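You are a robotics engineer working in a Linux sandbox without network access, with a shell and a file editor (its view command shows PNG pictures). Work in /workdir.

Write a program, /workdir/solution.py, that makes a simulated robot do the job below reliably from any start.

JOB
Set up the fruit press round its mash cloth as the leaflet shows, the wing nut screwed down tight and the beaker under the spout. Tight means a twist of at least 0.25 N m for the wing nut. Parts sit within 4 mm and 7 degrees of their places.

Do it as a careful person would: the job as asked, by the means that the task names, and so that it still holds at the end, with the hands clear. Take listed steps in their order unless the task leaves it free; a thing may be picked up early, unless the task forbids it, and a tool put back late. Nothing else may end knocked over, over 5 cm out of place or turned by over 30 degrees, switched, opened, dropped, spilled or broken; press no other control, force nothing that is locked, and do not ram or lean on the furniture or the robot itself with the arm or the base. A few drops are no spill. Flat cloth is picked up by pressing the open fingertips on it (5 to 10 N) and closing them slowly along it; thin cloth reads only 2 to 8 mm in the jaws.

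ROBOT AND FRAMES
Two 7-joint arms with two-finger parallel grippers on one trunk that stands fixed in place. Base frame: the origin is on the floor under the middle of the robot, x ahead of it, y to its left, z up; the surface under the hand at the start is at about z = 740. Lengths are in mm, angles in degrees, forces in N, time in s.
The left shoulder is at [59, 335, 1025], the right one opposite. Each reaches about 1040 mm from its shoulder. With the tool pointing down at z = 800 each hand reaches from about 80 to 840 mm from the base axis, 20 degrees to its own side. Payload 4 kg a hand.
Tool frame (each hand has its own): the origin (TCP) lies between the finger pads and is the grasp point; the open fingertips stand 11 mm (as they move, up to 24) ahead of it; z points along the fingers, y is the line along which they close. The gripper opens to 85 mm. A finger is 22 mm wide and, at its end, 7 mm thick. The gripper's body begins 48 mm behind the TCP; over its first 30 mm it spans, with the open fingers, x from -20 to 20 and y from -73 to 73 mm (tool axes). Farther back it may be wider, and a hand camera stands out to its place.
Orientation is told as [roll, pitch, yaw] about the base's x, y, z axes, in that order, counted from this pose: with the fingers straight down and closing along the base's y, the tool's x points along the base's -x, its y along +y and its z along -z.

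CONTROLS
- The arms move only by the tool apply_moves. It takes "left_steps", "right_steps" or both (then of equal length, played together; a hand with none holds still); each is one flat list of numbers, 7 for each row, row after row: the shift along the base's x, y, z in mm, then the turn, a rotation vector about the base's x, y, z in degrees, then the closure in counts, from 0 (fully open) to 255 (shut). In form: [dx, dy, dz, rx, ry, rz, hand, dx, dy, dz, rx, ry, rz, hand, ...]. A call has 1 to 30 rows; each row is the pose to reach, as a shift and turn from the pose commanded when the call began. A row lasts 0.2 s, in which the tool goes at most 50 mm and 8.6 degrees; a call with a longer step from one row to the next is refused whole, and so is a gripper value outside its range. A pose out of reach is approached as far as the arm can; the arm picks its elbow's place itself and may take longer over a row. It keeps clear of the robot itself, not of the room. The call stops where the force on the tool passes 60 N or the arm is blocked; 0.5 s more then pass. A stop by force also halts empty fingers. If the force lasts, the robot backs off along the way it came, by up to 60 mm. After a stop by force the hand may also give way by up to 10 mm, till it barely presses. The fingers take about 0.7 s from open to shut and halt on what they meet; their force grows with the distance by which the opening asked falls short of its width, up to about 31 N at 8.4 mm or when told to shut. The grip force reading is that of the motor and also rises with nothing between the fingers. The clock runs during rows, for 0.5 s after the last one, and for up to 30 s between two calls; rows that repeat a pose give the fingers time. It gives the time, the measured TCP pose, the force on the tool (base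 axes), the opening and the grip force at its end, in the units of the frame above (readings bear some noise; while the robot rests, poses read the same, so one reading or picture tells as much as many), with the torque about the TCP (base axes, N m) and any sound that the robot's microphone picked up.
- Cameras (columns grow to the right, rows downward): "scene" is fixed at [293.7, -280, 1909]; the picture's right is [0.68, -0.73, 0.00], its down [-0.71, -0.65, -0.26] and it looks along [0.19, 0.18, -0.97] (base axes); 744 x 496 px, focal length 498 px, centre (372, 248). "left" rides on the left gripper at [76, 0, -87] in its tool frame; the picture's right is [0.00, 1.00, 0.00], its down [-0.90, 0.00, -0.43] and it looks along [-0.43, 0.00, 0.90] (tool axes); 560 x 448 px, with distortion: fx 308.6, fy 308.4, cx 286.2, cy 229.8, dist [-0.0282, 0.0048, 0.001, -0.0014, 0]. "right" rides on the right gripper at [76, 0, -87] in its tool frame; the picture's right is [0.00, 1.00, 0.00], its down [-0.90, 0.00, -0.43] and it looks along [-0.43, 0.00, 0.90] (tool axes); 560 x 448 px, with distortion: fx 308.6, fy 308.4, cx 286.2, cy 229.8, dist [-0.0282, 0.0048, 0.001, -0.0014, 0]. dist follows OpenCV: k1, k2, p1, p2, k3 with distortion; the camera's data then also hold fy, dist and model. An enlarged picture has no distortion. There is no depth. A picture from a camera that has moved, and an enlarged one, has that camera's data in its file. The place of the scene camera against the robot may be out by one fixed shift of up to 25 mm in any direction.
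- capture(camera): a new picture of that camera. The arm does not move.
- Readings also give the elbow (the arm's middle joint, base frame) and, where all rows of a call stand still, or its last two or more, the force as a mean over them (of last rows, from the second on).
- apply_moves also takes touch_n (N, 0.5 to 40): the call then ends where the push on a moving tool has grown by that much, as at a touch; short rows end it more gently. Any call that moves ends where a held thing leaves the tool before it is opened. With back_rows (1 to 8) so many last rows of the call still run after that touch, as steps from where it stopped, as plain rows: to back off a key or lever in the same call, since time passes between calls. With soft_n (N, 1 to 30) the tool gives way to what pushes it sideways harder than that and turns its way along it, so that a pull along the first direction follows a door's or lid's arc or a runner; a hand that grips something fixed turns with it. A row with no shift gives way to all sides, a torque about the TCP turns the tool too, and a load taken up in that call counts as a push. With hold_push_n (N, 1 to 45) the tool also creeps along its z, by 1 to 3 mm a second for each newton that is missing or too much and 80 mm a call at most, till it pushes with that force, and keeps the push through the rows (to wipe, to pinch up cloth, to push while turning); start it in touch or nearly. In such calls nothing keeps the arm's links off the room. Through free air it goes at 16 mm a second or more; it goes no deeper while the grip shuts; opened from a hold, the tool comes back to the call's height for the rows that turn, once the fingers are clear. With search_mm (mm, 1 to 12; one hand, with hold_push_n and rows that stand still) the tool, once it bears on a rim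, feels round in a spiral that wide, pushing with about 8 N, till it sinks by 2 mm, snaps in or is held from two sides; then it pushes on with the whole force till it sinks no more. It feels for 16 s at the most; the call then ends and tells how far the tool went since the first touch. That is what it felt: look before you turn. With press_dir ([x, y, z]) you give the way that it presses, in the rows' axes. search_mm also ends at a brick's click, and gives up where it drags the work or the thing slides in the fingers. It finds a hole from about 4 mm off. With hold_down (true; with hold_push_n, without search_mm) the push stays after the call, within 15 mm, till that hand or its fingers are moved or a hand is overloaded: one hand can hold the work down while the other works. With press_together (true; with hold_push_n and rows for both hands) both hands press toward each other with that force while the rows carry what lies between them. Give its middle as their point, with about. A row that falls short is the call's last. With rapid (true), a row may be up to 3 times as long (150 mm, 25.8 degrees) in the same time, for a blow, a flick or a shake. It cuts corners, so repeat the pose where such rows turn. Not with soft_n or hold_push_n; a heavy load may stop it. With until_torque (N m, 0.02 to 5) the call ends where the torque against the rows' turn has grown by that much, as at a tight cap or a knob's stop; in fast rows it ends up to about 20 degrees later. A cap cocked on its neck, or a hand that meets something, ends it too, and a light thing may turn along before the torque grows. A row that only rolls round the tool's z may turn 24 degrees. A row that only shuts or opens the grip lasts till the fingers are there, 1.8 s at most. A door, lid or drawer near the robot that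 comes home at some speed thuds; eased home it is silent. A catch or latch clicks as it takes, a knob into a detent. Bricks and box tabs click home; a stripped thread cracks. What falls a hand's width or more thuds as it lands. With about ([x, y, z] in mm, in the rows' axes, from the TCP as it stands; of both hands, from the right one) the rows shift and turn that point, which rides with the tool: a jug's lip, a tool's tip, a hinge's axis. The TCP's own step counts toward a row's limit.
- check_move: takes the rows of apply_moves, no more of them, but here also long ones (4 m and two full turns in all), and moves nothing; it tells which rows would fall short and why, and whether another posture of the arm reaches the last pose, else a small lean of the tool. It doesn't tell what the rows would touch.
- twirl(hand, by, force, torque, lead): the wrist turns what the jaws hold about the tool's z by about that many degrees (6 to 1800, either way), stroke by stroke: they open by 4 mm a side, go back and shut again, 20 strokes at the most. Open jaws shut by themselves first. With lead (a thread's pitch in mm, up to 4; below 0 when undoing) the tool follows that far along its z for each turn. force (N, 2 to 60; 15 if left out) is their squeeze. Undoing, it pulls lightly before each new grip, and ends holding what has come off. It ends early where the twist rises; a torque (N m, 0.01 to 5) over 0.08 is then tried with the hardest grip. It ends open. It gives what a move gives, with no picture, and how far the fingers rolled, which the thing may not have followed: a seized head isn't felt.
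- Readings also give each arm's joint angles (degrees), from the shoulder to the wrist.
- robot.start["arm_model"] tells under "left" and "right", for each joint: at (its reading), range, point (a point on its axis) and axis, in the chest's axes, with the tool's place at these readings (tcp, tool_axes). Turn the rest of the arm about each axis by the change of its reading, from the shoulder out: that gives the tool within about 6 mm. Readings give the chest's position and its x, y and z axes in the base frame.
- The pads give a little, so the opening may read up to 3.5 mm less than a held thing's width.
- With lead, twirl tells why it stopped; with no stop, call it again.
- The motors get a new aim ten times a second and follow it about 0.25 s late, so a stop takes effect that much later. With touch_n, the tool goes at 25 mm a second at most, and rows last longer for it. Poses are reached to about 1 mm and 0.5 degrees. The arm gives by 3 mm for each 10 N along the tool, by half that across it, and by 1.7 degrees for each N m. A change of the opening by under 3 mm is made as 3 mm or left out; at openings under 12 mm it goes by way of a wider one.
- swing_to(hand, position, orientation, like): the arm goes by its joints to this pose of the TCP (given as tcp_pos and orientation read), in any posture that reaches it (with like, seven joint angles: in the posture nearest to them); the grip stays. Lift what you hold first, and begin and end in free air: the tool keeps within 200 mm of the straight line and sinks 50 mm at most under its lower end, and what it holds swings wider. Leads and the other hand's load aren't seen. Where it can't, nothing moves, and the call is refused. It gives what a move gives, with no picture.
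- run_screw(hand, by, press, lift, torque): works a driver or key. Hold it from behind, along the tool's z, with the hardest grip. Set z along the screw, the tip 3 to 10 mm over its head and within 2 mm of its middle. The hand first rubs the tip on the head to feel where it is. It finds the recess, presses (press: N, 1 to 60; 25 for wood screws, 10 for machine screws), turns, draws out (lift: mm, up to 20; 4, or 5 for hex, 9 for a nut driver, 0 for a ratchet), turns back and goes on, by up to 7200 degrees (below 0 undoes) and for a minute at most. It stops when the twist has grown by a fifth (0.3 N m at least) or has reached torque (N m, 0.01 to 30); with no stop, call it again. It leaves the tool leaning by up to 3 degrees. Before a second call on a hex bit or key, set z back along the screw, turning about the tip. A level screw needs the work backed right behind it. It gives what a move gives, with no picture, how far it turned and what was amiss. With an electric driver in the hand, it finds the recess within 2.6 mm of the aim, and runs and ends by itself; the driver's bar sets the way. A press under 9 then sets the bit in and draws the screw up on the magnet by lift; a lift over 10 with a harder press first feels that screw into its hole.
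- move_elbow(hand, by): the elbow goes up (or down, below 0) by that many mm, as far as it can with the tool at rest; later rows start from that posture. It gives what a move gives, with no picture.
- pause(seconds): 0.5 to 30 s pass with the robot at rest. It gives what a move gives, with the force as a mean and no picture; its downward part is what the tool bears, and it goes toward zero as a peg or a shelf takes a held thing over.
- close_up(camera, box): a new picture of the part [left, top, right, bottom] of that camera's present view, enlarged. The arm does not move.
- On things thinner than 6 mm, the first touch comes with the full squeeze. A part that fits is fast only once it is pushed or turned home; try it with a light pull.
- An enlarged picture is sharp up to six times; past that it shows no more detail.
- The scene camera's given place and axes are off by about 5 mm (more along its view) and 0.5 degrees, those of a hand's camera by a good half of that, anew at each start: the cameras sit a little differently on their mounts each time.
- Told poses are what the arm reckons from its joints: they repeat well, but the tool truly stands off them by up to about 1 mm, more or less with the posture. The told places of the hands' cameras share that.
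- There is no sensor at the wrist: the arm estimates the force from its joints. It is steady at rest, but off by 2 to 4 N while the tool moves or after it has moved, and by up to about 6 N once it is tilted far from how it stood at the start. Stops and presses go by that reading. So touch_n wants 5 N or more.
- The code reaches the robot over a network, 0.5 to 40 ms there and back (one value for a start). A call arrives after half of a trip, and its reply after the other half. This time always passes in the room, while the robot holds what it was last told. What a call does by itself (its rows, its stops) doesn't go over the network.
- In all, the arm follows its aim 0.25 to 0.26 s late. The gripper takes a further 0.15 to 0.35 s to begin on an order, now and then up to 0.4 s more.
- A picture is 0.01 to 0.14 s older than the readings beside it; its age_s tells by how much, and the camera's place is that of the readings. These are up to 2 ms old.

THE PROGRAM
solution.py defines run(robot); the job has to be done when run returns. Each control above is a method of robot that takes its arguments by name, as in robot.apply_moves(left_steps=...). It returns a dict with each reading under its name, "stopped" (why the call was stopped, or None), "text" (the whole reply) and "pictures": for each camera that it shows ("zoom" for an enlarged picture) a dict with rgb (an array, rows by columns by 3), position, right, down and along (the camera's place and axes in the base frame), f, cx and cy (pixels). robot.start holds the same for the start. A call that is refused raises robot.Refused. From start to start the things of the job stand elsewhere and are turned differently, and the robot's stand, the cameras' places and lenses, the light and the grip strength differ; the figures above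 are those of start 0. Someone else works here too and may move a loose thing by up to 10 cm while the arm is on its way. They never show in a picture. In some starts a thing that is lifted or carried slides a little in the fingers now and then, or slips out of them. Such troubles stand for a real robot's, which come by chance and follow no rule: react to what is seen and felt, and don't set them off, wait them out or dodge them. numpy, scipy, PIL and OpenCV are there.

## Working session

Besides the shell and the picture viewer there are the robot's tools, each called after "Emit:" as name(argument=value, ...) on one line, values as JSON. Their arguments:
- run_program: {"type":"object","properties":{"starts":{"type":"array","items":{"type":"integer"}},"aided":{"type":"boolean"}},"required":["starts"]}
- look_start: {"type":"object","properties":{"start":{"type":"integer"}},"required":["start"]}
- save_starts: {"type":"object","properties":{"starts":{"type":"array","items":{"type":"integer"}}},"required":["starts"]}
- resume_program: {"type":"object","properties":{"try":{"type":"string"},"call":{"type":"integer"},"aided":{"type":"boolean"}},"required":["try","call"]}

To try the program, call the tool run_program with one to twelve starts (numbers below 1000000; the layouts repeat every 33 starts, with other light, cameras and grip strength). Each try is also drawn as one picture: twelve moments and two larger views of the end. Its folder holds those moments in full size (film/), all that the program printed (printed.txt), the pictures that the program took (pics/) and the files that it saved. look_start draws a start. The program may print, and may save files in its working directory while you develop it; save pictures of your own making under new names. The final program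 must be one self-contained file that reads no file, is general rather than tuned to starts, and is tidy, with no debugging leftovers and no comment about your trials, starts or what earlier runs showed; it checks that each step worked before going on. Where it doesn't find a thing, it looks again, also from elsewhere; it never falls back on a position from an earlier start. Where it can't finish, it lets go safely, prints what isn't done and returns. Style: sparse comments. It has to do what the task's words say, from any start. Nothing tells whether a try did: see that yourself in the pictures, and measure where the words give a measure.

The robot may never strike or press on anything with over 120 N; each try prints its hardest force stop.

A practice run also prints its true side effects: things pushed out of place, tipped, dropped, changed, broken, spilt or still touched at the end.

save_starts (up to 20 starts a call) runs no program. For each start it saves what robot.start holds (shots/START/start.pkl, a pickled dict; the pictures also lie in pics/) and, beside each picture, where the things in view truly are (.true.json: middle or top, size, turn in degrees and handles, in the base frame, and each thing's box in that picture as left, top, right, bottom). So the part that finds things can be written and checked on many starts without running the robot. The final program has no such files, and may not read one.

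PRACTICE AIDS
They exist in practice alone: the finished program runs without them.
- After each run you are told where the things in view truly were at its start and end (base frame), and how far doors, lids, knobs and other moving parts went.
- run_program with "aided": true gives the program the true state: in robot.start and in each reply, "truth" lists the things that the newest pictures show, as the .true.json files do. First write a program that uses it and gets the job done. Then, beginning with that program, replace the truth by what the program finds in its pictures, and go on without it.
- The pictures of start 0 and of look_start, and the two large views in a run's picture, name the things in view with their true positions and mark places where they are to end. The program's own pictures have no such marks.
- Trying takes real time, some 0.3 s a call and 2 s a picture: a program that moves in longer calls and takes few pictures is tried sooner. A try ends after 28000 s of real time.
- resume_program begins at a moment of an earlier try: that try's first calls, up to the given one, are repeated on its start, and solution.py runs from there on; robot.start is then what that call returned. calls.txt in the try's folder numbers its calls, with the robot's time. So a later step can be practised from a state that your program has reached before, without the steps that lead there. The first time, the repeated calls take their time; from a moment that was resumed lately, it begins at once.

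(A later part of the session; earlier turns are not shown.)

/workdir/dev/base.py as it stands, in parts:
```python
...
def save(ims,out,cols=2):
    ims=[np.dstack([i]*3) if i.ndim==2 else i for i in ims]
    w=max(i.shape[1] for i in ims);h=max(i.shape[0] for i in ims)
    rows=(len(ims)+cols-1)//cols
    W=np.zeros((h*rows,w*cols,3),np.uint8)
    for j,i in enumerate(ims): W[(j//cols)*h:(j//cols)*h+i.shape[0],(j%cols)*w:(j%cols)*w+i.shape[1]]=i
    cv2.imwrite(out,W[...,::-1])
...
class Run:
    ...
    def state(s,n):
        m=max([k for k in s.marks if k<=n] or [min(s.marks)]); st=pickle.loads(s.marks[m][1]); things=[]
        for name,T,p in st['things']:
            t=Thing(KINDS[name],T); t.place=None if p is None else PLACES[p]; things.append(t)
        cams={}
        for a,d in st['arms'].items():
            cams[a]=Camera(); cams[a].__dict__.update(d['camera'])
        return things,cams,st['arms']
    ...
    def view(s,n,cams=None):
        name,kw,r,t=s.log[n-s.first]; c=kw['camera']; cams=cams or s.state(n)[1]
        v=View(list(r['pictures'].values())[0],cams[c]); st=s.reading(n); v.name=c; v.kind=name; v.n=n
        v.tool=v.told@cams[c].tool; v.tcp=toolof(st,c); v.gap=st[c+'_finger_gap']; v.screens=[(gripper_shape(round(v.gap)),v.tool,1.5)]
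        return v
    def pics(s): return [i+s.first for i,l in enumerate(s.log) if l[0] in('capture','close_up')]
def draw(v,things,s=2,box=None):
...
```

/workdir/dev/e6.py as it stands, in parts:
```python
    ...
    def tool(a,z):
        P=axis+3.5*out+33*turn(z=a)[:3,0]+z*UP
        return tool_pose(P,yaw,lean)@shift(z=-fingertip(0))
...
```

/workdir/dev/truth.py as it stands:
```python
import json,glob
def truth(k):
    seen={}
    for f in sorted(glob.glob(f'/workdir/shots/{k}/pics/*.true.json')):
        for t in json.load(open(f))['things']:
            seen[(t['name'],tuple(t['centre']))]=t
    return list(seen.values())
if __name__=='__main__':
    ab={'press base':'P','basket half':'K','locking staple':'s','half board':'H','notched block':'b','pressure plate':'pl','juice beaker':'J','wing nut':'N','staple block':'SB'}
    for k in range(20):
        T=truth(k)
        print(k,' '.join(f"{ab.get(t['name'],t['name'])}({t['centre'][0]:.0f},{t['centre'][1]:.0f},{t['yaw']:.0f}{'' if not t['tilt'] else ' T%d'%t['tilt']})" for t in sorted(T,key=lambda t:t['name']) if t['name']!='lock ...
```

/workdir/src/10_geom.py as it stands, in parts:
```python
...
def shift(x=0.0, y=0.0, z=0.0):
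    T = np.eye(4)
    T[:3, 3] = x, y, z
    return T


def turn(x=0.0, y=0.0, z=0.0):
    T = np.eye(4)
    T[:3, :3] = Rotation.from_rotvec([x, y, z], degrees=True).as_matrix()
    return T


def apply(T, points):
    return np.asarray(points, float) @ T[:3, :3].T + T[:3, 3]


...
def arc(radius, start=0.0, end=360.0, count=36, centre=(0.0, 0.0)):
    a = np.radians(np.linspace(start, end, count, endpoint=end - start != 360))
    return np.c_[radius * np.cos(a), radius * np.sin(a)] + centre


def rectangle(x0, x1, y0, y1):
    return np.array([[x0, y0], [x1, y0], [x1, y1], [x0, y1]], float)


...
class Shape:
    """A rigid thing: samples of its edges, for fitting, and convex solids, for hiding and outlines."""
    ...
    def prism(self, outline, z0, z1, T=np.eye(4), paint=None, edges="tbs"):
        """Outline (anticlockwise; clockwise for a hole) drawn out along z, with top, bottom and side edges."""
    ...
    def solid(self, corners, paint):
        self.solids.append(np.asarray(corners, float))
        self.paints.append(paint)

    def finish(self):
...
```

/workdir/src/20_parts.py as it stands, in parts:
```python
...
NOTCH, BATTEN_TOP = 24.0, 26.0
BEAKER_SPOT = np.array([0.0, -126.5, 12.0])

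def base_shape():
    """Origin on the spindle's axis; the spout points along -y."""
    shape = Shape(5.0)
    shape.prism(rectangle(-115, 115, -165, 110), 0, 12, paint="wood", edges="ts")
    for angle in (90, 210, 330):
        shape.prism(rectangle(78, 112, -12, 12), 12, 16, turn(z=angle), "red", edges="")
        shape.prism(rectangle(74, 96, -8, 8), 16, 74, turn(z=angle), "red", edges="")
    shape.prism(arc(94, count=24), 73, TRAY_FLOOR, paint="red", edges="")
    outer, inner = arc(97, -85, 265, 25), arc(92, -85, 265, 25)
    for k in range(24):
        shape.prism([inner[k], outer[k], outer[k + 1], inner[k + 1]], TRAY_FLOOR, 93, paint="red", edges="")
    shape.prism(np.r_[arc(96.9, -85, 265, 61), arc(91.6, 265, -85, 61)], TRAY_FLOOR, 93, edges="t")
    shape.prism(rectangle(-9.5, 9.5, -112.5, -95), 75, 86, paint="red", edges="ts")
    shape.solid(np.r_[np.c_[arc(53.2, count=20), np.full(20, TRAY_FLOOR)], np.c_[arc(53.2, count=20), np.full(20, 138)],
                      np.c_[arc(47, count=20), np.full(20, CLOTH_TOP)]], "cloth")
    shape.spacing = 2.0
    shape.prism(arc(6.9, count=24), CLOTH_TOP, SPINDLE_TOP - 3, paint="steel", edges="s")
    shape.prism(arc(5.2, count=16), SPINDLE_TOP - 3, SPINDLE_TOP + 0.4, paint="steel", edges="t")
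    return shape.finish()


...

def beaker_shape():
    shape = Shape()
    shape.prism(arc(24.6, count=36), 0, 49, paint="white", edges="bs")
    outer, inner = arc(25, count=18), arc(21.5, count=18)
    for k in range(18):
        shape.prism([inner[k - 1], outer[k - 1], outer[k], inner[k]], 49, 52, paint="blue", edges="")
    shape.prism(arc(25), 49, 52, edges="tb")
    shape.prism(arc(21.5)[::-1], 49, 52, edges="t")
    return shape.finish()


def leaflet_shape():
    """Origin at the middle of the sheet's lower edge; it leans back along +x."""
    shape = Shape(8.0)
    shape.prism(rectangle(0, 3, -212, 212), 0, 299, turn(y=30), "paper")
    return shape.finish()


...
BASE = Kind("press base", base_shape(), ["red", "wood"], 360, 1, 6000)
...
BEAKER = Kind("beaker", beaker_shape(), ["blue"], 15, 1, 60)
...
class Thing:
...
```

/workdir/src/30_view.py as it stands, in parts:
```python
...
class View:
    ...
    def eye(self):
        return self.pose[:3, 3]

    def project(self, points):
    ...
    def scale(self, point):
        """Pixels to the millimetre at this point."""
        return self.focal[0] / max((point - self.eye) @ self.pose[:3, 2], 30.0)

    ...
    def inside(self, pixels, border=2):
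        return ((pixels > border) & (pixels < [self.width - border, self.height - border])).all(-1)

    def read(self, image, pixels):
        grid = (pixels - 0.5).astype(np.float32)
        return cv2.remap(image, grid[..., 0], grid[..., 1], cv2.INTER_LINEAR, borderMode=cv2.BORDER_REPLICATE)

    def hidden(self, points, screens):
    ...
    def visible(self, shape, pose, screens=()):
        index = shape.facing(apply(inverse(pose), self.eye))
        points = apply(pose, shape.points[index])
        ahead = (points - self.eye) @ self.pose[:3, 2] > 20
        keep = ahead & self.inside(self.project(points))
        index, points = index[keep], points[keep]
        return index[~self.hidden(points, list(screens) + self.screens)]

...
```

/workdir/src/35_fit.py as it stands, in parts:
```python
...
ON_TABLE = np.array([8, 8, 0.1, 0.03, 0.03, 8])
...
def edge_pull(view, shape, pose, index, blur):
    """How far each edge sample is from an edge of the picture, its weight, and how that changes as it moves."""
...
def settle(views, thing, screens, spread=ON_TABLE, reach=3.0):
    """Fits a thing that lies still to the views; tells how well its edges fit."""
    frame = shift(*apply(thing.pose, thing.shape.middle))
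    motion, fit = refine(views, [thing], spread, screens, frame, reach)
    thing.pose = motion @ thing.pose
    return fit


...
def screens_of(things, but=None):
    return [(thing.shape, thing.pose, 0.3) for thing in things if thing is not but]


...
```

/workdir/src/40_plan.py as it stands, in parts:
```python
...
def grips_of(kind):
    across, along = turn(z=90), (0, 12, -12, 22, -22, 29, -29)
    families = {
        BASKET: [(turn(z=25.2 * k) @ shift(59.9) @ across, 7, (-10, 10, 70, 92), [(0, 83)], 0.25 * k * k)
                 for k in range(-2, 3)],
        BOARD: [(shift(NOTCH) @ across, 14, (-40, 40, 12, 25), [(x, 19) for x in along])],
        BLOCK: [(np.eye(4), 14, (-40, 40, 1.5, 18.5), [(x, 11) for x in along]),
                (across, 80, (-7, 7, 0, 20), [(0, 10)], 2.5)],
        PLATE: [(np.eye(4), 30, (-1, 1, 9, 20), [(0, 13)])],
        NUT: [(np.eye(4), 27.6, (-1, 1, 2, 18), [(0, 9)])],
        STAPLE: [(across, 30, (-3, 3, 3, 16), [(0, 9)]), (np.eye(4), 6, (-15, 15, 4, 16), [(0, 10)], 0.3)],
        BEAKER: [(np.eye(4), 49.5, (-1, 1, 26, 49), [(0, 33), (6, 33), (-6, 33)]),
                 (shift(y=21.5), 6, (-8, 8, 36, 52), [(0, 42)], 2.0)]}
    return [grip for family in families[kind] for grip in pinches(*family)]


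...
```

```bash
cd /workdir && cat > /tmp/t1.py <<'EOF'
exec(open('/workdir/dev/base.py').read())
R=Run('011'); things,cams,_=R.state(31)
base=[t for t in things if t.kind is BASE][0]
ims=[]
for rr in ('011','014','016','019'):
    R=Run(rr)
    for n in R.pics():
        try: v=R.view(n)
        except Exception as e: continue
        th=R.state(n)[0]; base=[t for t in th if t.kind is BASE][0]
        p=apply(base.pose,BEAKER_SPOT); q=v.project(p)
        if v.inside(q,30) and not v.hidden(p[None]+[0,0,1],screens_of(th)+v.screens)[0]:
            s=v.scale(p); ims.append((s,rr,n,v,q))
ims.sort(key=lambda e:-e[0])
out=[]
for s,rr,n,v,q in ims[:6]:
    h=55*s; M=np.array([[250/h,0,250-q[0]*250/h],[0,250/h,250-q[1]*250/h]])
    out.append(cv2.warpAffine(v.rgb,M,(500,500),flags=cv2.INTER_CUBIC)); print(s,rr,n)
save(out,'/tmp/a.png',3)
EOF
python /tmp/t1.py
```

```text
1.6312464681228473 019 330
1.3812903640454972 014 98
1.3801583336251755 014 105
1.145031783936187 014 114
1.114296911909663 014 148
1.0907269837204023 014 129
```

View /tmp/a.png

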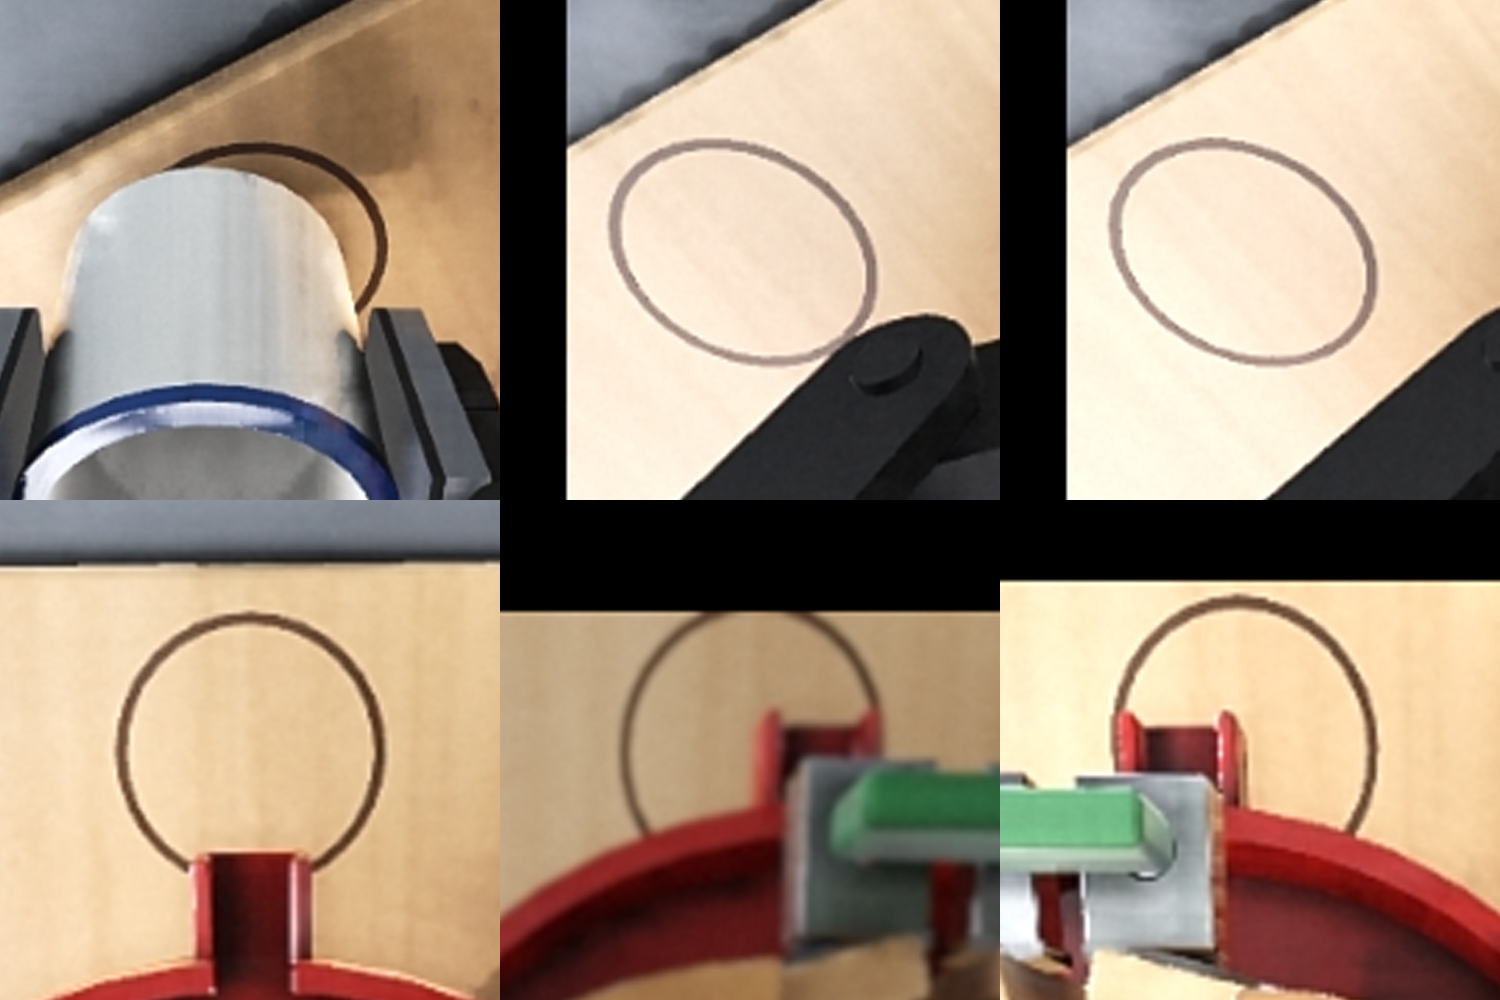

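```bash
cd /workdir && cat > /tmp/t1.py <<'EOF'
exec(open('/workdir/dev/base.py').read())
from scipy.optimize import least_squares
V=[]
for rr in ('011','014','016','019'):
    R=Run(rr)
    for n in R.pics():
        try: v=R.view(n)
        except Exception as e: continue
        th=R.state(n)[0]; base=[t for t in th if t.kind is BASE][0]
        V.append((v,base.pose,th))
def dark(x,V):
    tot=0;cnt=0
    for v,B,th,keep in V:
        pts=apply(B,np.c_[arc(x[3],count=72,centre=x[:2]),np.full(72,x[2])])[keep]
        g=v.read(v.tones,v.project(pts)[None])[0].mean(1)
        tot+=np.log(g).sum(); cnt+=len(g)
    return tot/cnt
W=[]
for v,B,th in V:
    pts=apply(B,np.c_[arc(29,count=72,centre=BEAKER_SPOT[:2]),np.full(72,16)])
    keep=v.inside(v.project(pts),5)&~v.hidden(pts,[(t.shape,t.pose,1.5) for t in th]+v.screens)
    if keep.sum()>30 and v.n<322: W.append((v,B,th,keep))
print(len(W))
from scipy.optimize import minimize
r=minimize(dark,[0,-126.5,13,29],args=(W,),method='Nelder-Mead',options=dict(initial_simplex=np.array([0,-126.5,13,29])+np.r_[np.zeros((1,4)),np.eye(4)*0.7])); print(r.x,r.fun)
# beaker views
R=Run('019'); ims=[]
for n in (322,328,333):
    v=R.view(n); ims.append(cv2.resize(v.rgb,None,fx=1.3,fy=1.3))
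save(ims,'/tmp/a.png',3)
EOF
python /tmp/t1.py
```

```text
30
[  -0.31 -125.69   14.4    28.18] 4.790317058563232
```

View /tmp/a.png

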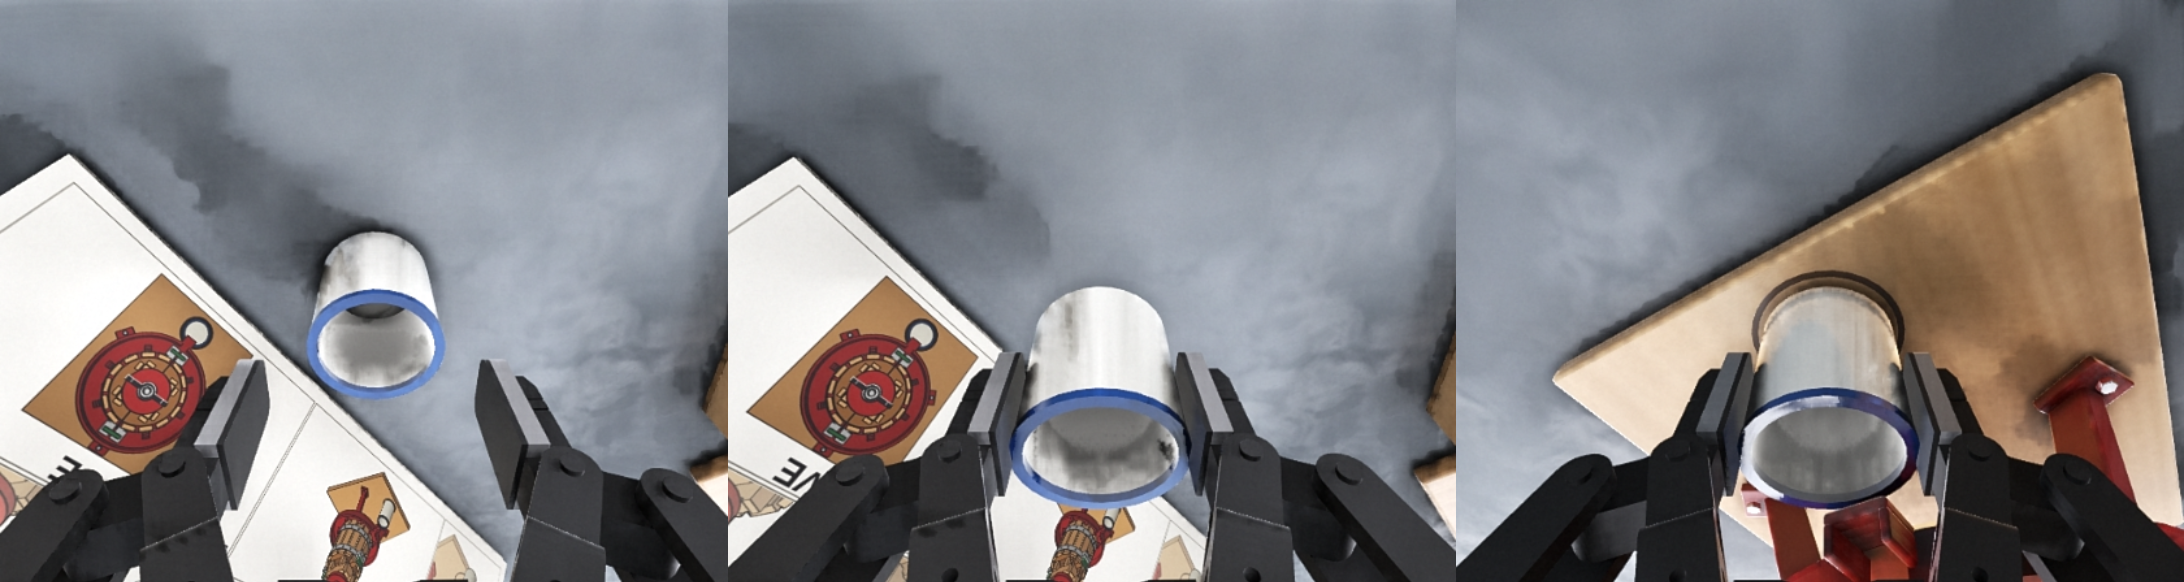

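```bash
cd /workdir && cat > /tmp/t1.py <<'EOF'
exec(open('/workdir/dev/base.py').read())
R=Run('019')
th,cams,arms=R.state(319); bk=[t for t in th if t.kind is BEAKER][0]
_,_,arms=R.state(333); hold=inverse(arms['right']['grip'][0])
def circ(r,z,n1,n2,sign=1):
    s=Shape(2.0); o=arc(r,count=48)[::sign]; s.prism(o,z-1e-3 if n1=='t' else z,z if n1=='t' else z+1e-3,edges=n1)
    s.solid(np.array([[0,0,-500],[1,0,-500],[0,1,-500],[0,0,-499.]]),'wood'); return s.finish()
v=R.view(322); settle([v],bk,[],ON_TABLE,2.5)
ims=[draw(v,[bk],6,(220,165,360,320))]
v=R.view(328); t=Thing(BEAKER,v.tool@hold); ims.append(draw(v,[t],5,(200,205,368,391)))
save(ims,'/tmp/a.png',2)
EOF
python /tmp/t1.py
```

```text
(no output)
```

View /tmp/a.png

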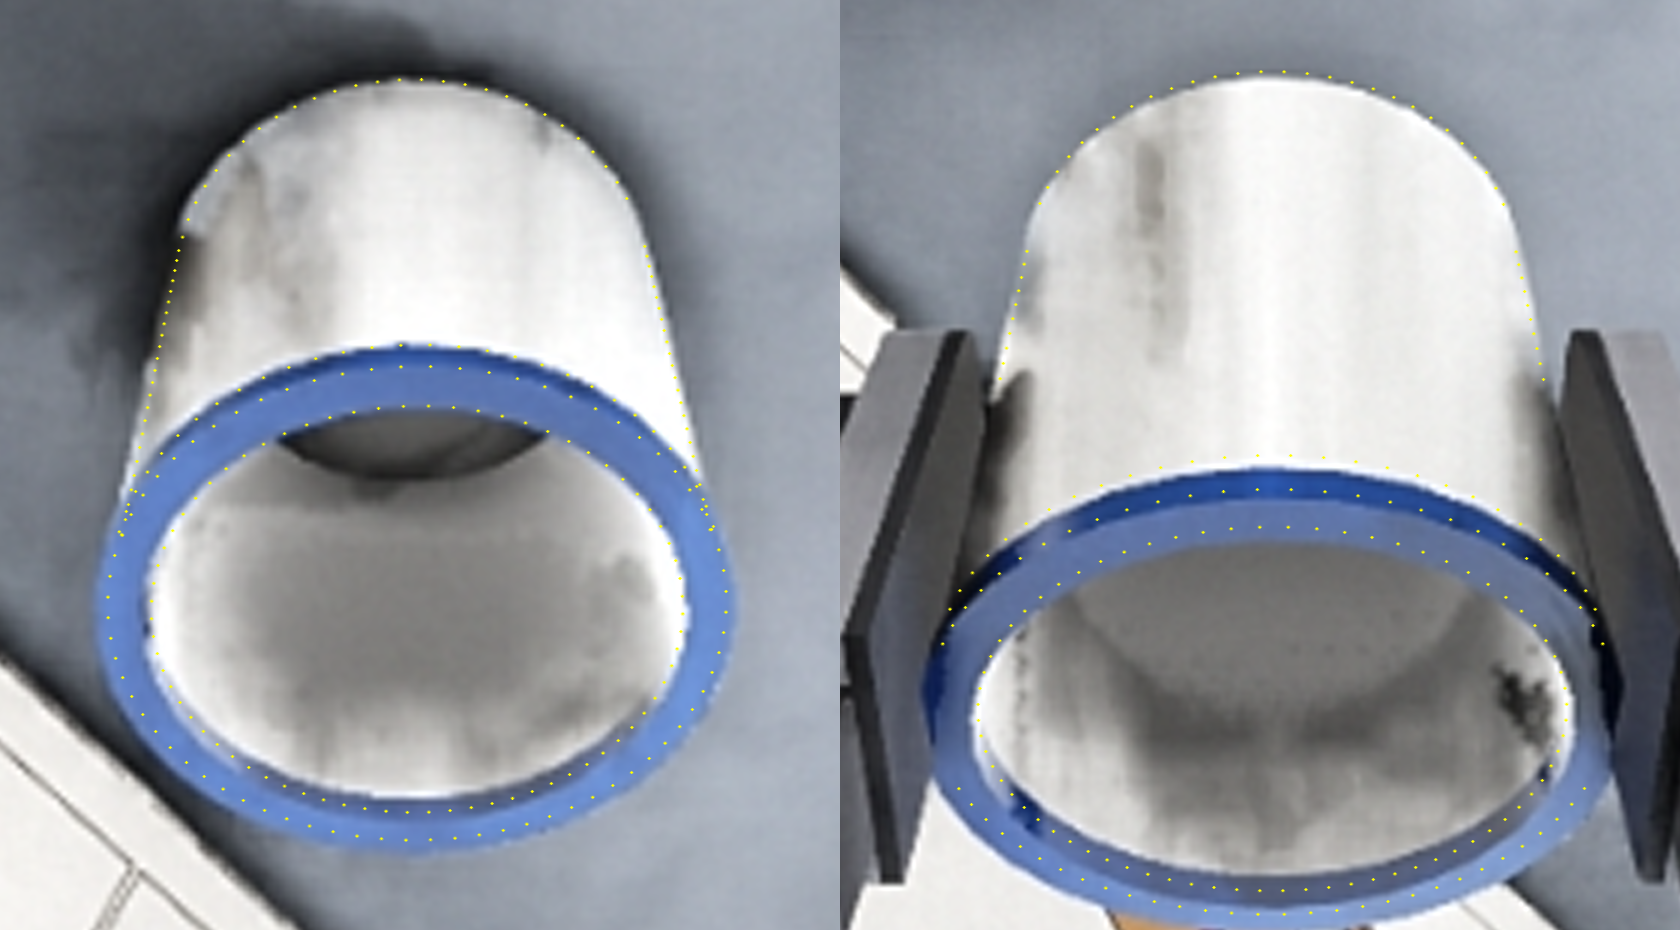

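```bash
cd /workdir && cat > /tmp/t1.py <<'EOF'
exec(open('/workdir/dev/base.py').read())
from scipy.optimize import minimize
R=Run('019')
th,cams,arms=R.state(319); bk=[t for t in th if t.kind is BEAKER][0]
_,_,arms=R.state(333); hold=inverse(arms['right']['grip'][0])
v1=R.view(322); settle([v1],bk,[],ON_TABLE,2.5); v2=R.view(328); v3=R.view(330)
def mk(rb,ro,ri,z0,z1):
    shape = Shape()
    shape.prism(arc(rb, count=36), 0, z0, paint="white", edges="bs")
    outer, inner = arc(ro, count=18), arc(ri, count=18)
    for k in range(18):
        shape.prism([inner[k - 1], outer[k - 1], outer[k], inner[k]], z0, z1, paint="blue", edges="")
    shape.prism(arc(ro), z0, z1, edges="tb")
    shape.prism(arc(ri)[::-1], z0, z1, edges="tb")
    return shape.finish()
def cost(x,show=False):
    s=mk(*x[:5]); tot=0; ims=[]
    for v,T in ((v1,shift(x[5],x[6])@bk.pose),(v2,v2.tool@shift(x[7],x[8])@hold),(v3,v3.tool@shift(x[7],x[8])@hold)):
        idx=v.visible(s,T); o,w,_,_,vote=edge_pull(v,s,T,idx,0.7); tot+=(np.minimum(np.abs(o)/v.scale(T[:3,3]),0.8)).mean()
        if show and v is not v3:
            t=Thing(BEAKER,T); t.shape=s; ims.append(draw(v,[t],*((6,(220,165,360,320)) if v is v1 else (5,(200,205,368,391)))))
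    if show: save(ims,'/tmp/a.png',2)
    return tot
x0=np.array([25,25.6,21.6,49.5,52.6,0,0,0,0])
r=minimize(cost,x0,method='Nelder-Mead',options=dict(initial_simplex=x0+np.r_[np.zeros((1,9)),np.eye(9)*0.4],maxfev=900)); print(r.x,r.fun); cost(r.x,True)
EOF
python /tmp/t1.py
```

```text
[24.99 25.78 21.88 49.81 52.49  0.31  0.09 -0.97  0.05] 0.5114334538765029
```

View /tmp/a.png

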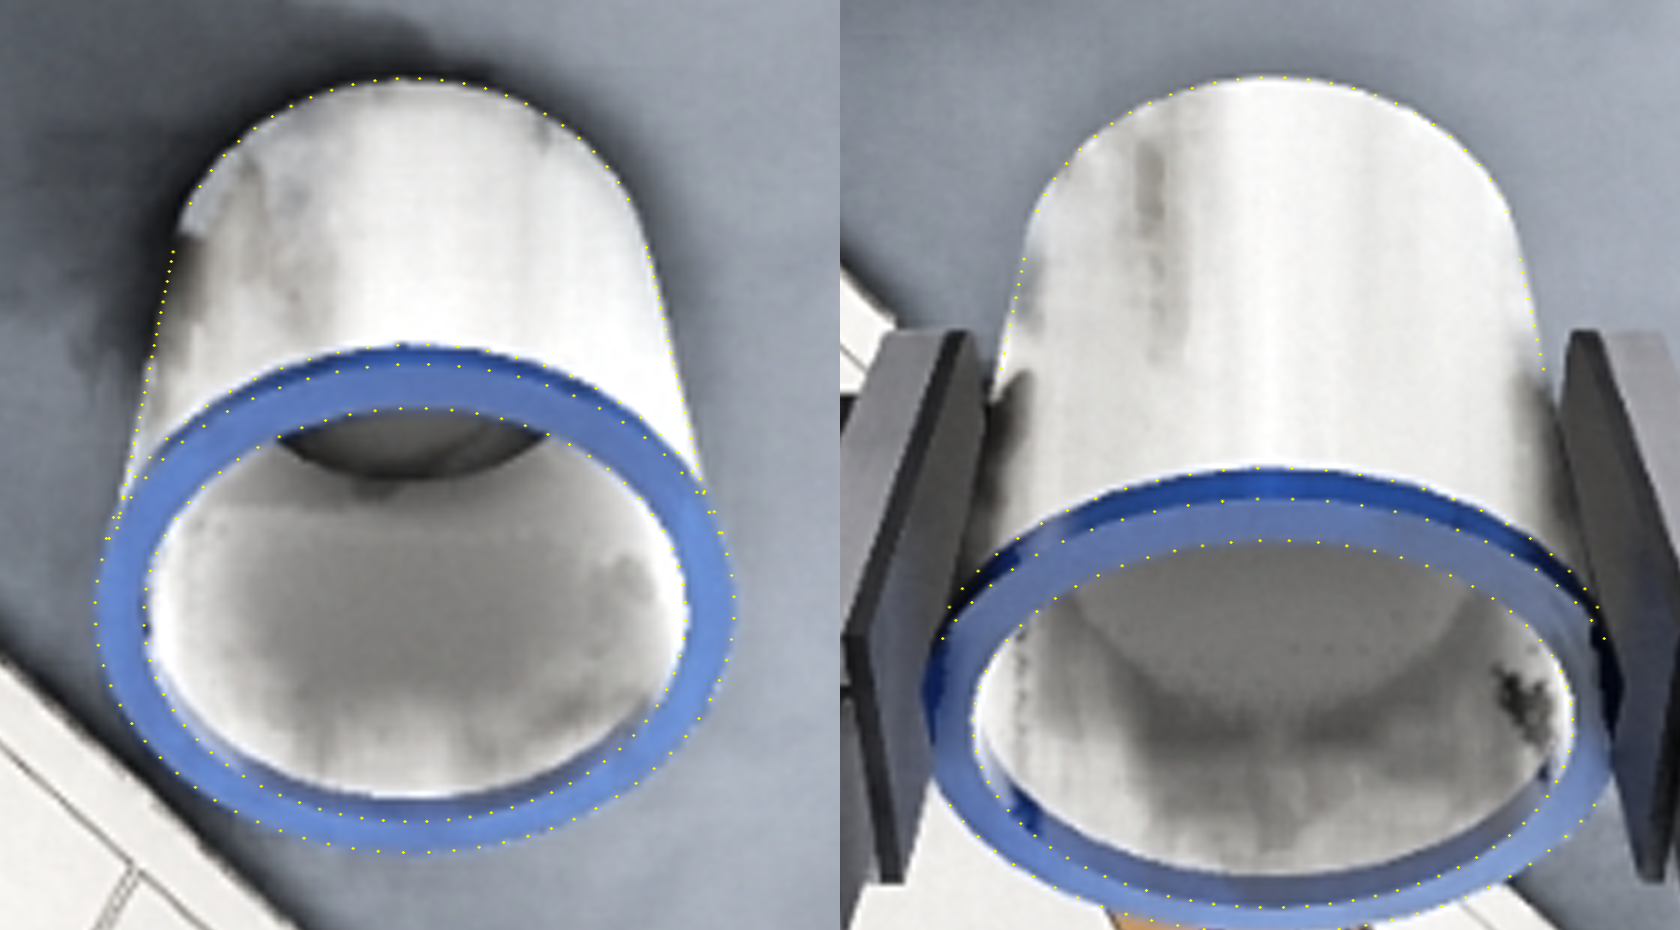

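```bash
cd /workdir && python - <<'EOF'
import re
p='src/20_parts.py'; s=open(p).read()
s=s.replace("BEAKER_SPOT = np.array([0.0, -126.5, 12.0])","BEAKER_SPOT = np.array([0.0, -126.0, 14.0])")
s=s.replace('''paint="wood", edges="ts")
    for angle in (90, 210, 330):
        shape.prism(rectangle(78, 112, -12, 12), 12, 16, turn(z=angle), "red", edges="")
        shape.prism(rectangle(74, 96, -8, 8), 16, 74, turn(z=angle), "red", edges="")''','''paint="wood", edges="ts")
    shape.prism(rectangle(-113, 113, -163, 108), 12, 14, paint="wood", edges="")
    for angle in (90, 210, 330):
        shape.prism(rectangle(78, 112, -12, 12), 14, 18, turn(z=angle), "red", edges="")
        shape.prism(rectangle(74, 96, -8, 8), 18, 74, turn(z=angle), "red", edges="")''')
a=s.index("def beaker_shape"); b=s.index("def leaflet_shape")
s=s[:a]+'''def beaker_shape():
    shape = Shape()
    shape.prism(arc(25), 0, 49.8, paint="white", edges="bs")
    outer, inner = arc(25.8, count=18), arc(21.9, count=18)
    for k in range(18):
        shape.prism([inner[k - 1], outer[k - 1], outer[k], inner[k]], 49.8, 52.5, paint="blue", edges="")
    shape.prism(arc(25.8), 49.8, 52.5, edges="tb")
    shape.prism(arc(21.9)[::-1], 49.8, 52.5, edges="t")
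    return shape.finish()


'''+s[b:]
open(p,'w').write(s)
p='src/40_plan.py'; s=open(p).read()
s=s.replace("(np.eye(4), 49.5,","(np.eye(4), 50,")
open(p,'w').write(s)
EOF
(python dev/t_plan.py 0 1 2 3 4 5 6 7 8 9 > /tmp/p1.txt &  python dev/t_plan.py 10 11 12 13 14 15 16 17 18 19 > /tmp/p2.txt; wait); cat /tmp/p1.txt /tmp/p2.txt; python dev/truth.py | cut -c1-330
```

```text
0 baske:R0.5/24 baske:L0.7/24 stapl:R0.4/8w30 stapl:L2.6/24w30 half :R1.5/8 half :L1.6/8 lower:R0.8/4 lower:L1.9/32 upper:R0.8/4 upper:L0.8/12 press:R0.8/8 wing :R0.5/16 beake:R0.7/24 9s
1 baske:L0.8/24 baske:L3.0/40 stapl:R2.0/16w6 stapl:R4.1/32w6 half :R2.6/32 half :NONE lower:R1.1/20 lower:L1.3/20 upper:R1.4/28 upper:R5.6/28w80 press:R1.6/24 wing :R1.0/24 beake:L0.7/24 4s
2 baske:L0.5/24 baske:R0.7/24 stapl:R0.4/8w30 stapl:R0.5/8w30 half :R1.5/8 half :L1.5/8 lower:L0.8/4 lower:R0.8/4 upper:L0.8/4 upper:L1.3/24 press:R0.4/8 wing :R0.2/8 beake:R2.6/16 8s
3 baske:L0.5/24 baske:L0.5/24 stapl:R0.4/8w30 stapl:L1.9/24w30 half :L1.5/8 half :L3.6/8 lower:L0.9/12 lower:L2.0/32 upper:R0.8/12 upper:L1.0/16 press:R1.1/16 wing :R1.8/16 beake:R0.8/32 5s
4 baske:L0.5/24 baske:L0.9/16 stapl:R0.7/16w30 stapl:L1.6/24w30 half :L1.5/8 half :L2.5/8 lower:L0.8/4 lower:L1.4/16 upper:R1.0/16 upper:L1.1/16 press:R1.3/24 wing :R1.4/32 beake:R0.7/24 6s
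5 baske:R0.5/24 baske:L2.4/24 stapl:R0.4/8w30 stapl:R2.1/16w30 half :L1.5/8 half :R1.5/8 lower:R0.8/4 lower:R1.1/16 upper:R0.8/4 upper:L0.9/8 press:R0.6/8 wing :R0.5/16 beake:R0.7/24 6s
6 baske:L0.5/24 baske:L0.8/24 stapl:R0.4/8w30 stapl:R1.7/16w30 half :L1.5/8 half :L1.7/8 lower:L0.8/4 lower:R0.8/4 upper:L0.8/4 upper:R0.8/4 press:L0.4/8 wing :R0.6/16 beake:R0.7/24 8s
7 baske:L0.7/24 baske:L0.7/24 stapl:R0.8/16w30 stapl:L1.7/24w30 half :L1.5/8 half :R2.7/32 lower:L0.8/4 lower:L2.0/24 upper:L0.8/4 upper:L0.9/8 press:L1.3/24 wing :L0.9/16 beake:R0.7/24 8s
8 baske:L0.5/24 baske:L0.5/24 stapl:R0.4/8w30 stapl:L1.6/24w30 half :L1.5/8 half :L3.0/8 lower:L0.8/4 lower:L1.3/16 upper:R1.0/8 upper:L1.3/28 press:L1.0/16 wing :R0.8/24 beake:R0.7/24 5s
9 baske:L0.5/24 baske:L0.9/24 stapl:R0.7/16w30 stapl:NONE half :L1.8/8 half :R1.9/16 lower:L1.4/24 lower:R3.6/40 upper:R1.1/16 upper:R2.0/24 press:R1.4/24 wing :R0.8/24 beake:R0.7/24 7s
10 baske:L0.5/24 baske:L0.9/16 stapl:R0.5/8w30 stapl:R0.4/8w30 half :R1.5/8 half :NONE lower:R0.8/4 lower:R0.8/4 upper:L0.8/4 upper:R1.0/12 press:R0.4/8 wing :R0.2/8 beake:R0.7/24 9s
11 baske:L0.5/24 baske:R4.2/48 stapl:R0.4/8w30 stapl:R0.8/8w30 half :L1.5/8 half :L1.9/8 lower:R0.8/4 lower:R0.8/4 upper:R0.8/4 upper:R0.8/12 press:R0.4/8 wing :R0.2/8 beake:NONE 8s
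12 baske:L0.5/24 baske:L0.5/24 stapl:R0.4/8w30 stapl:R0.8/16w30 half :L1.5/8 half :L2.1/8 lower:R0.8/4 lower:L0.9/12 upper:R1.4/4 upper:R1.7/4 press:R0.4/8 wing :R0.2/8 beake:R0.7/24 4s
13 baske:R0.5/24 baske:L0.5/24 stapl:R0.4/8w30 stapl:R2.0/16w30 half :L1.9/16 half :L2.4/16 lower:R0.8/4 lower:R1.5/24 upper:R1.3/4 upper:L2.1/32 press:R0.8/16 wing :R1.0/8 beake:R0.7/24 5s
14 baske:L0.5/24 baske:L2.9/16 stapl:R0.4/8w30 stapl:L2.4/24w30 half :L1.5/8 half :L1.6/8 lower:L0.8/4 lower:L1.0/16 upper:R0.9/12 upper:L1.4/16 press:L0.7/8 wing :R3.1/16 beake:R0.7/24 7s
15 baske:R0.6/24 baske:L0.7/24 stapl:R0.6/8w30 stapl:L2.2/24w30 half :L1.5/8 half :R2.5/32 lower:L0.8/4 lower:R1.8/32 upper:R0.9/12 upper:R1.4/24 press:R1.4/24 wing :R0.8/24 beake:L0.7/24 6s
16 baske:L0.7/24 baske:L1.3/32 stapl:R0.4/8w30 stapl:R1.8/16w30 half :R1.5/8 half :R4.6/32 lower:R0.8/4 lower:L1.8/32 upper:R0.9/12 upper:R1.0/4 press:R0.4/8 wing :R0.2/8 beake:R0.7/24 6s
17 baske:L0.5/24 baske:L2.3/24 stapl:R0.4/8w30 stapl:R3.1/24w30 half :L1.5/8 half :L2.8/8 lower:R0.9/12 lower:R2.0/32 upper:R1.5/28 upper:L1.7/24 press:R1.1/16 wing :NONE beake:L0.7/24 6s
18 baske:L0.5/24 baske:NONE stapl:R0.4/8w30 stapl:R1.2/16w30 half :L1.5/8 half :L1.8/16 lower:R0.8/4 lower:R1.3/24 upper:L0.8/4 upper:R0.9/8 press:R0.6/8 wing :R0.9/8 beake:R0.7/24 8s
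19 baske:L0.7/24 baske:L0.7/24 stapl:R0.4/8w30 stapl:R1.0/16w30 half :L1.5/8 half :L1.5/8 lower:L0.8/4 lower:R0.8/4 upper:L0.8/4 upper:R2.3/4 press:L0.4/8 wing :R0.4/8 beake:R0.7/24 9s
0 K(565,147,-82) K(635,293,71) H(402,99,-171) H(433,345,-169) J(690,-372,23) b(399,-41,79) b(452,-412,-135) b(450,-255,156) b(519,-443,91) P(626,-43,-88) pl(422,-517,-137) SB(551,-254,-107) N(566,-403,-77)
1 K(670,256,82) K(652,428,-21) H(524,150,-88) H(518,367,174) J(566,-283,135) b(525,10,-15) b(790,-280,109) b(475,-203,-76) b(585,-391,-67) P(754,-4,168) pl(664,-494,96) SB(729,-259,-92) N(553,-146,127)
2 K(599,227,94) K(442,443,-15) H(408,237,-5) H(607,417,-121) J(735,-333,54) b(399,-132,-153) b(730,-102,-68) b(535,-416,-131) b(453,-191,11) P(516,35,91) pl(454,-289,59) SB(588,-175,-117) N(611,-306,-90)
3 K(722,201,-82) K(754,351,38) H(450,-38,12) H(497,303,75) J(854,-68,-165) b(481,-145,178) b(530,-217,-71) b(499,-321,131) b(732,-372,24) P(643,11,-89) pl(539,-425,-24) SB(627,-208,-127) N(629,-302,5)
4 K(642,345,94) K(613,536,-7) H(446,305,-25) H(454,551,-60) J(531,-160,4) b(458,-56,-6) b(512,-245,-24) b(773,-224,45) b(608,-104,-110) P(625,104,-92) pl(643,-306,-169) N(774,-81,141)
5 K(603,150,-87) K(716,306,-44) H(387,118,-16) H(495,364,-136) J(424,-394,-14) b(416,-199,64) b(668,-269,-62) b(490,-243,133) b(378,-520,100) P(612,-41,-94) pl(516,-497,67) SB(571,-248,-103) N(617,-531,74)
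6 K(719,313,-60) K(698,508,-16) H(395,297,-175) H(522,458,156) J(735,-111,164) b(379,-102,-88) b(553,-179,-178) b(486,-103,-19) b(561,-316,-82) P(545,83,-92) pl(396,-221,-82) SB(639,-161,-81) N(457,-323,-58)
7 K(647,295,112) K(680,475,-100) H(483,283,-95) H(471,464,-150) J(555,-122,5) b(416,154,49) b(439,59,-88) b(437,-124,30) b(463,-216,-24) P(637,91,-94) pl(472,-334,-85) N(601,-216,151)
8 K(705,278,59) K(680,461,-137) H(540,288,144) H(456,449,94) J(769,-131,-88) b(552,-108,-63) b(548,-214,-5) b(622,-343,-149) b(624,-273,-20) P(612,70,-92) pl(480,-309,-177) SB(654,-144,-101) N(785,-282,-50)
9 K(704,269,122) K(752,455,4) H(405,199,-109) H(618,455,-122) J(581,-352,-20) b(456,-20,-92) b(480,-321,-32) b(607,-226,-122) b(774,-238,127) P(681,29,-93) pl(549,-444,179) SB(689,-177,-72) N(511,-232,-71)
10 K(637,171,71) K(719,332,-130) H(409,186,155) H(437,399,-100) J(474,-482,75) b(360,-353,-121) b(434,-254,-51) b(639,-433,-153) b(519,-252,-110) P(508,-38,-90) pl(455,-346,87) SB(622,-254,-84) N(732,-257,14)
11 K(921,108,-34) K(791,345,117) H(596,224,-91) H(620,357,-58) J(804,-193,45) b(642,-398,84) b(755,-281,178) b(771,-387,-53) b(703,-485,123) P(585,2,91) pl(543,-368,-150) SB(656,-220,-93) N(565,-250,144)
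12 K(753,201,-82) K(677,432,-165) H(414,219,-178) H(526,218,-5) J(580,-417,-87) b(370,-110,73) b(400,-294,36) b(681,-431,-4) b(419,-359,180) P(566,-26,-85) pl(550,-503,-90) SB(631,-244,-61) N(520,-279,-66)
13 K(481,229,-92) K(684,345,180) H(500,339,53) H(349,409,-163) J(520,-344,-149) b(436,-1,-77) b(421,-381,-10) b(597,-273,121) b(743,-279,95) P(628,-22,-93) pl(463,-227,-121) SB(690,-218,-92) N(556,-503,-176)
14 K(697,277,84) K(658,469,152) H(496,310,8) H(466,448,-116) J(662,-331,45) b(447,-124,98) b(711,-174,-48) b(558,-172,30) b(630,-76,20) P(603,80,-90) pl(449,-284,-111) SB(636,-180,-91) N(487,-370,-7)
15 K(545,252,-93) K(637,372,82) H(399,95,55) H(487,394,-173) J(447,-223,-19) b(485,-109,-1) b(558,-188,-74) b(571,-367,-60) b(697,-338,162) P(630,71,-96) pl(405,-410,-65) SB(629,-212,-104) N(717,-152,80)
16 K(735,136,163) K(699,338,-105) H(434,183,-177) H(513,317,-93) J(722,-424,-11) b(410,-427,46) b(422,-128,-120) b(499,-435,-85) b(398,-313,42) P(627,-107,-82) pl(682,-579,-52) SB(583,-374,-90) N(566,-538,37)
17 K(736,219,-99) K(680,399,-118) H(559,238,134) H(508,381,-79) J(486,-207,32) b(498,-358,65) b(793,-153,-107) b(862,73,147) b(671,-391,19) P(635,33,-93) pl(613,-235,-89) SB(724,-199,-80) N(783,-397,-88)
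18 K(752,164,75) K(568,361,-157) H(517,175,156) H(459,313,-3) J(751,-333,142) b(473,-201,114) b(646,-353,-57) b(418,-97,-115) b(791,-226,-170) P(603,-20,-90) pl(608,-190,179) N(512,-495,148)
19 K(705,269,-91) K(776,434,-153) H(479,238,16) H(506,486,34) J(673,-171,76) b(476,-154,9) b(388,-163,75) b(538,-358,-138) b(736,-120,-102) P(536,29,-88) pl(377,-274,178) SB(582,-219,-118) N(416,-372,131)
```

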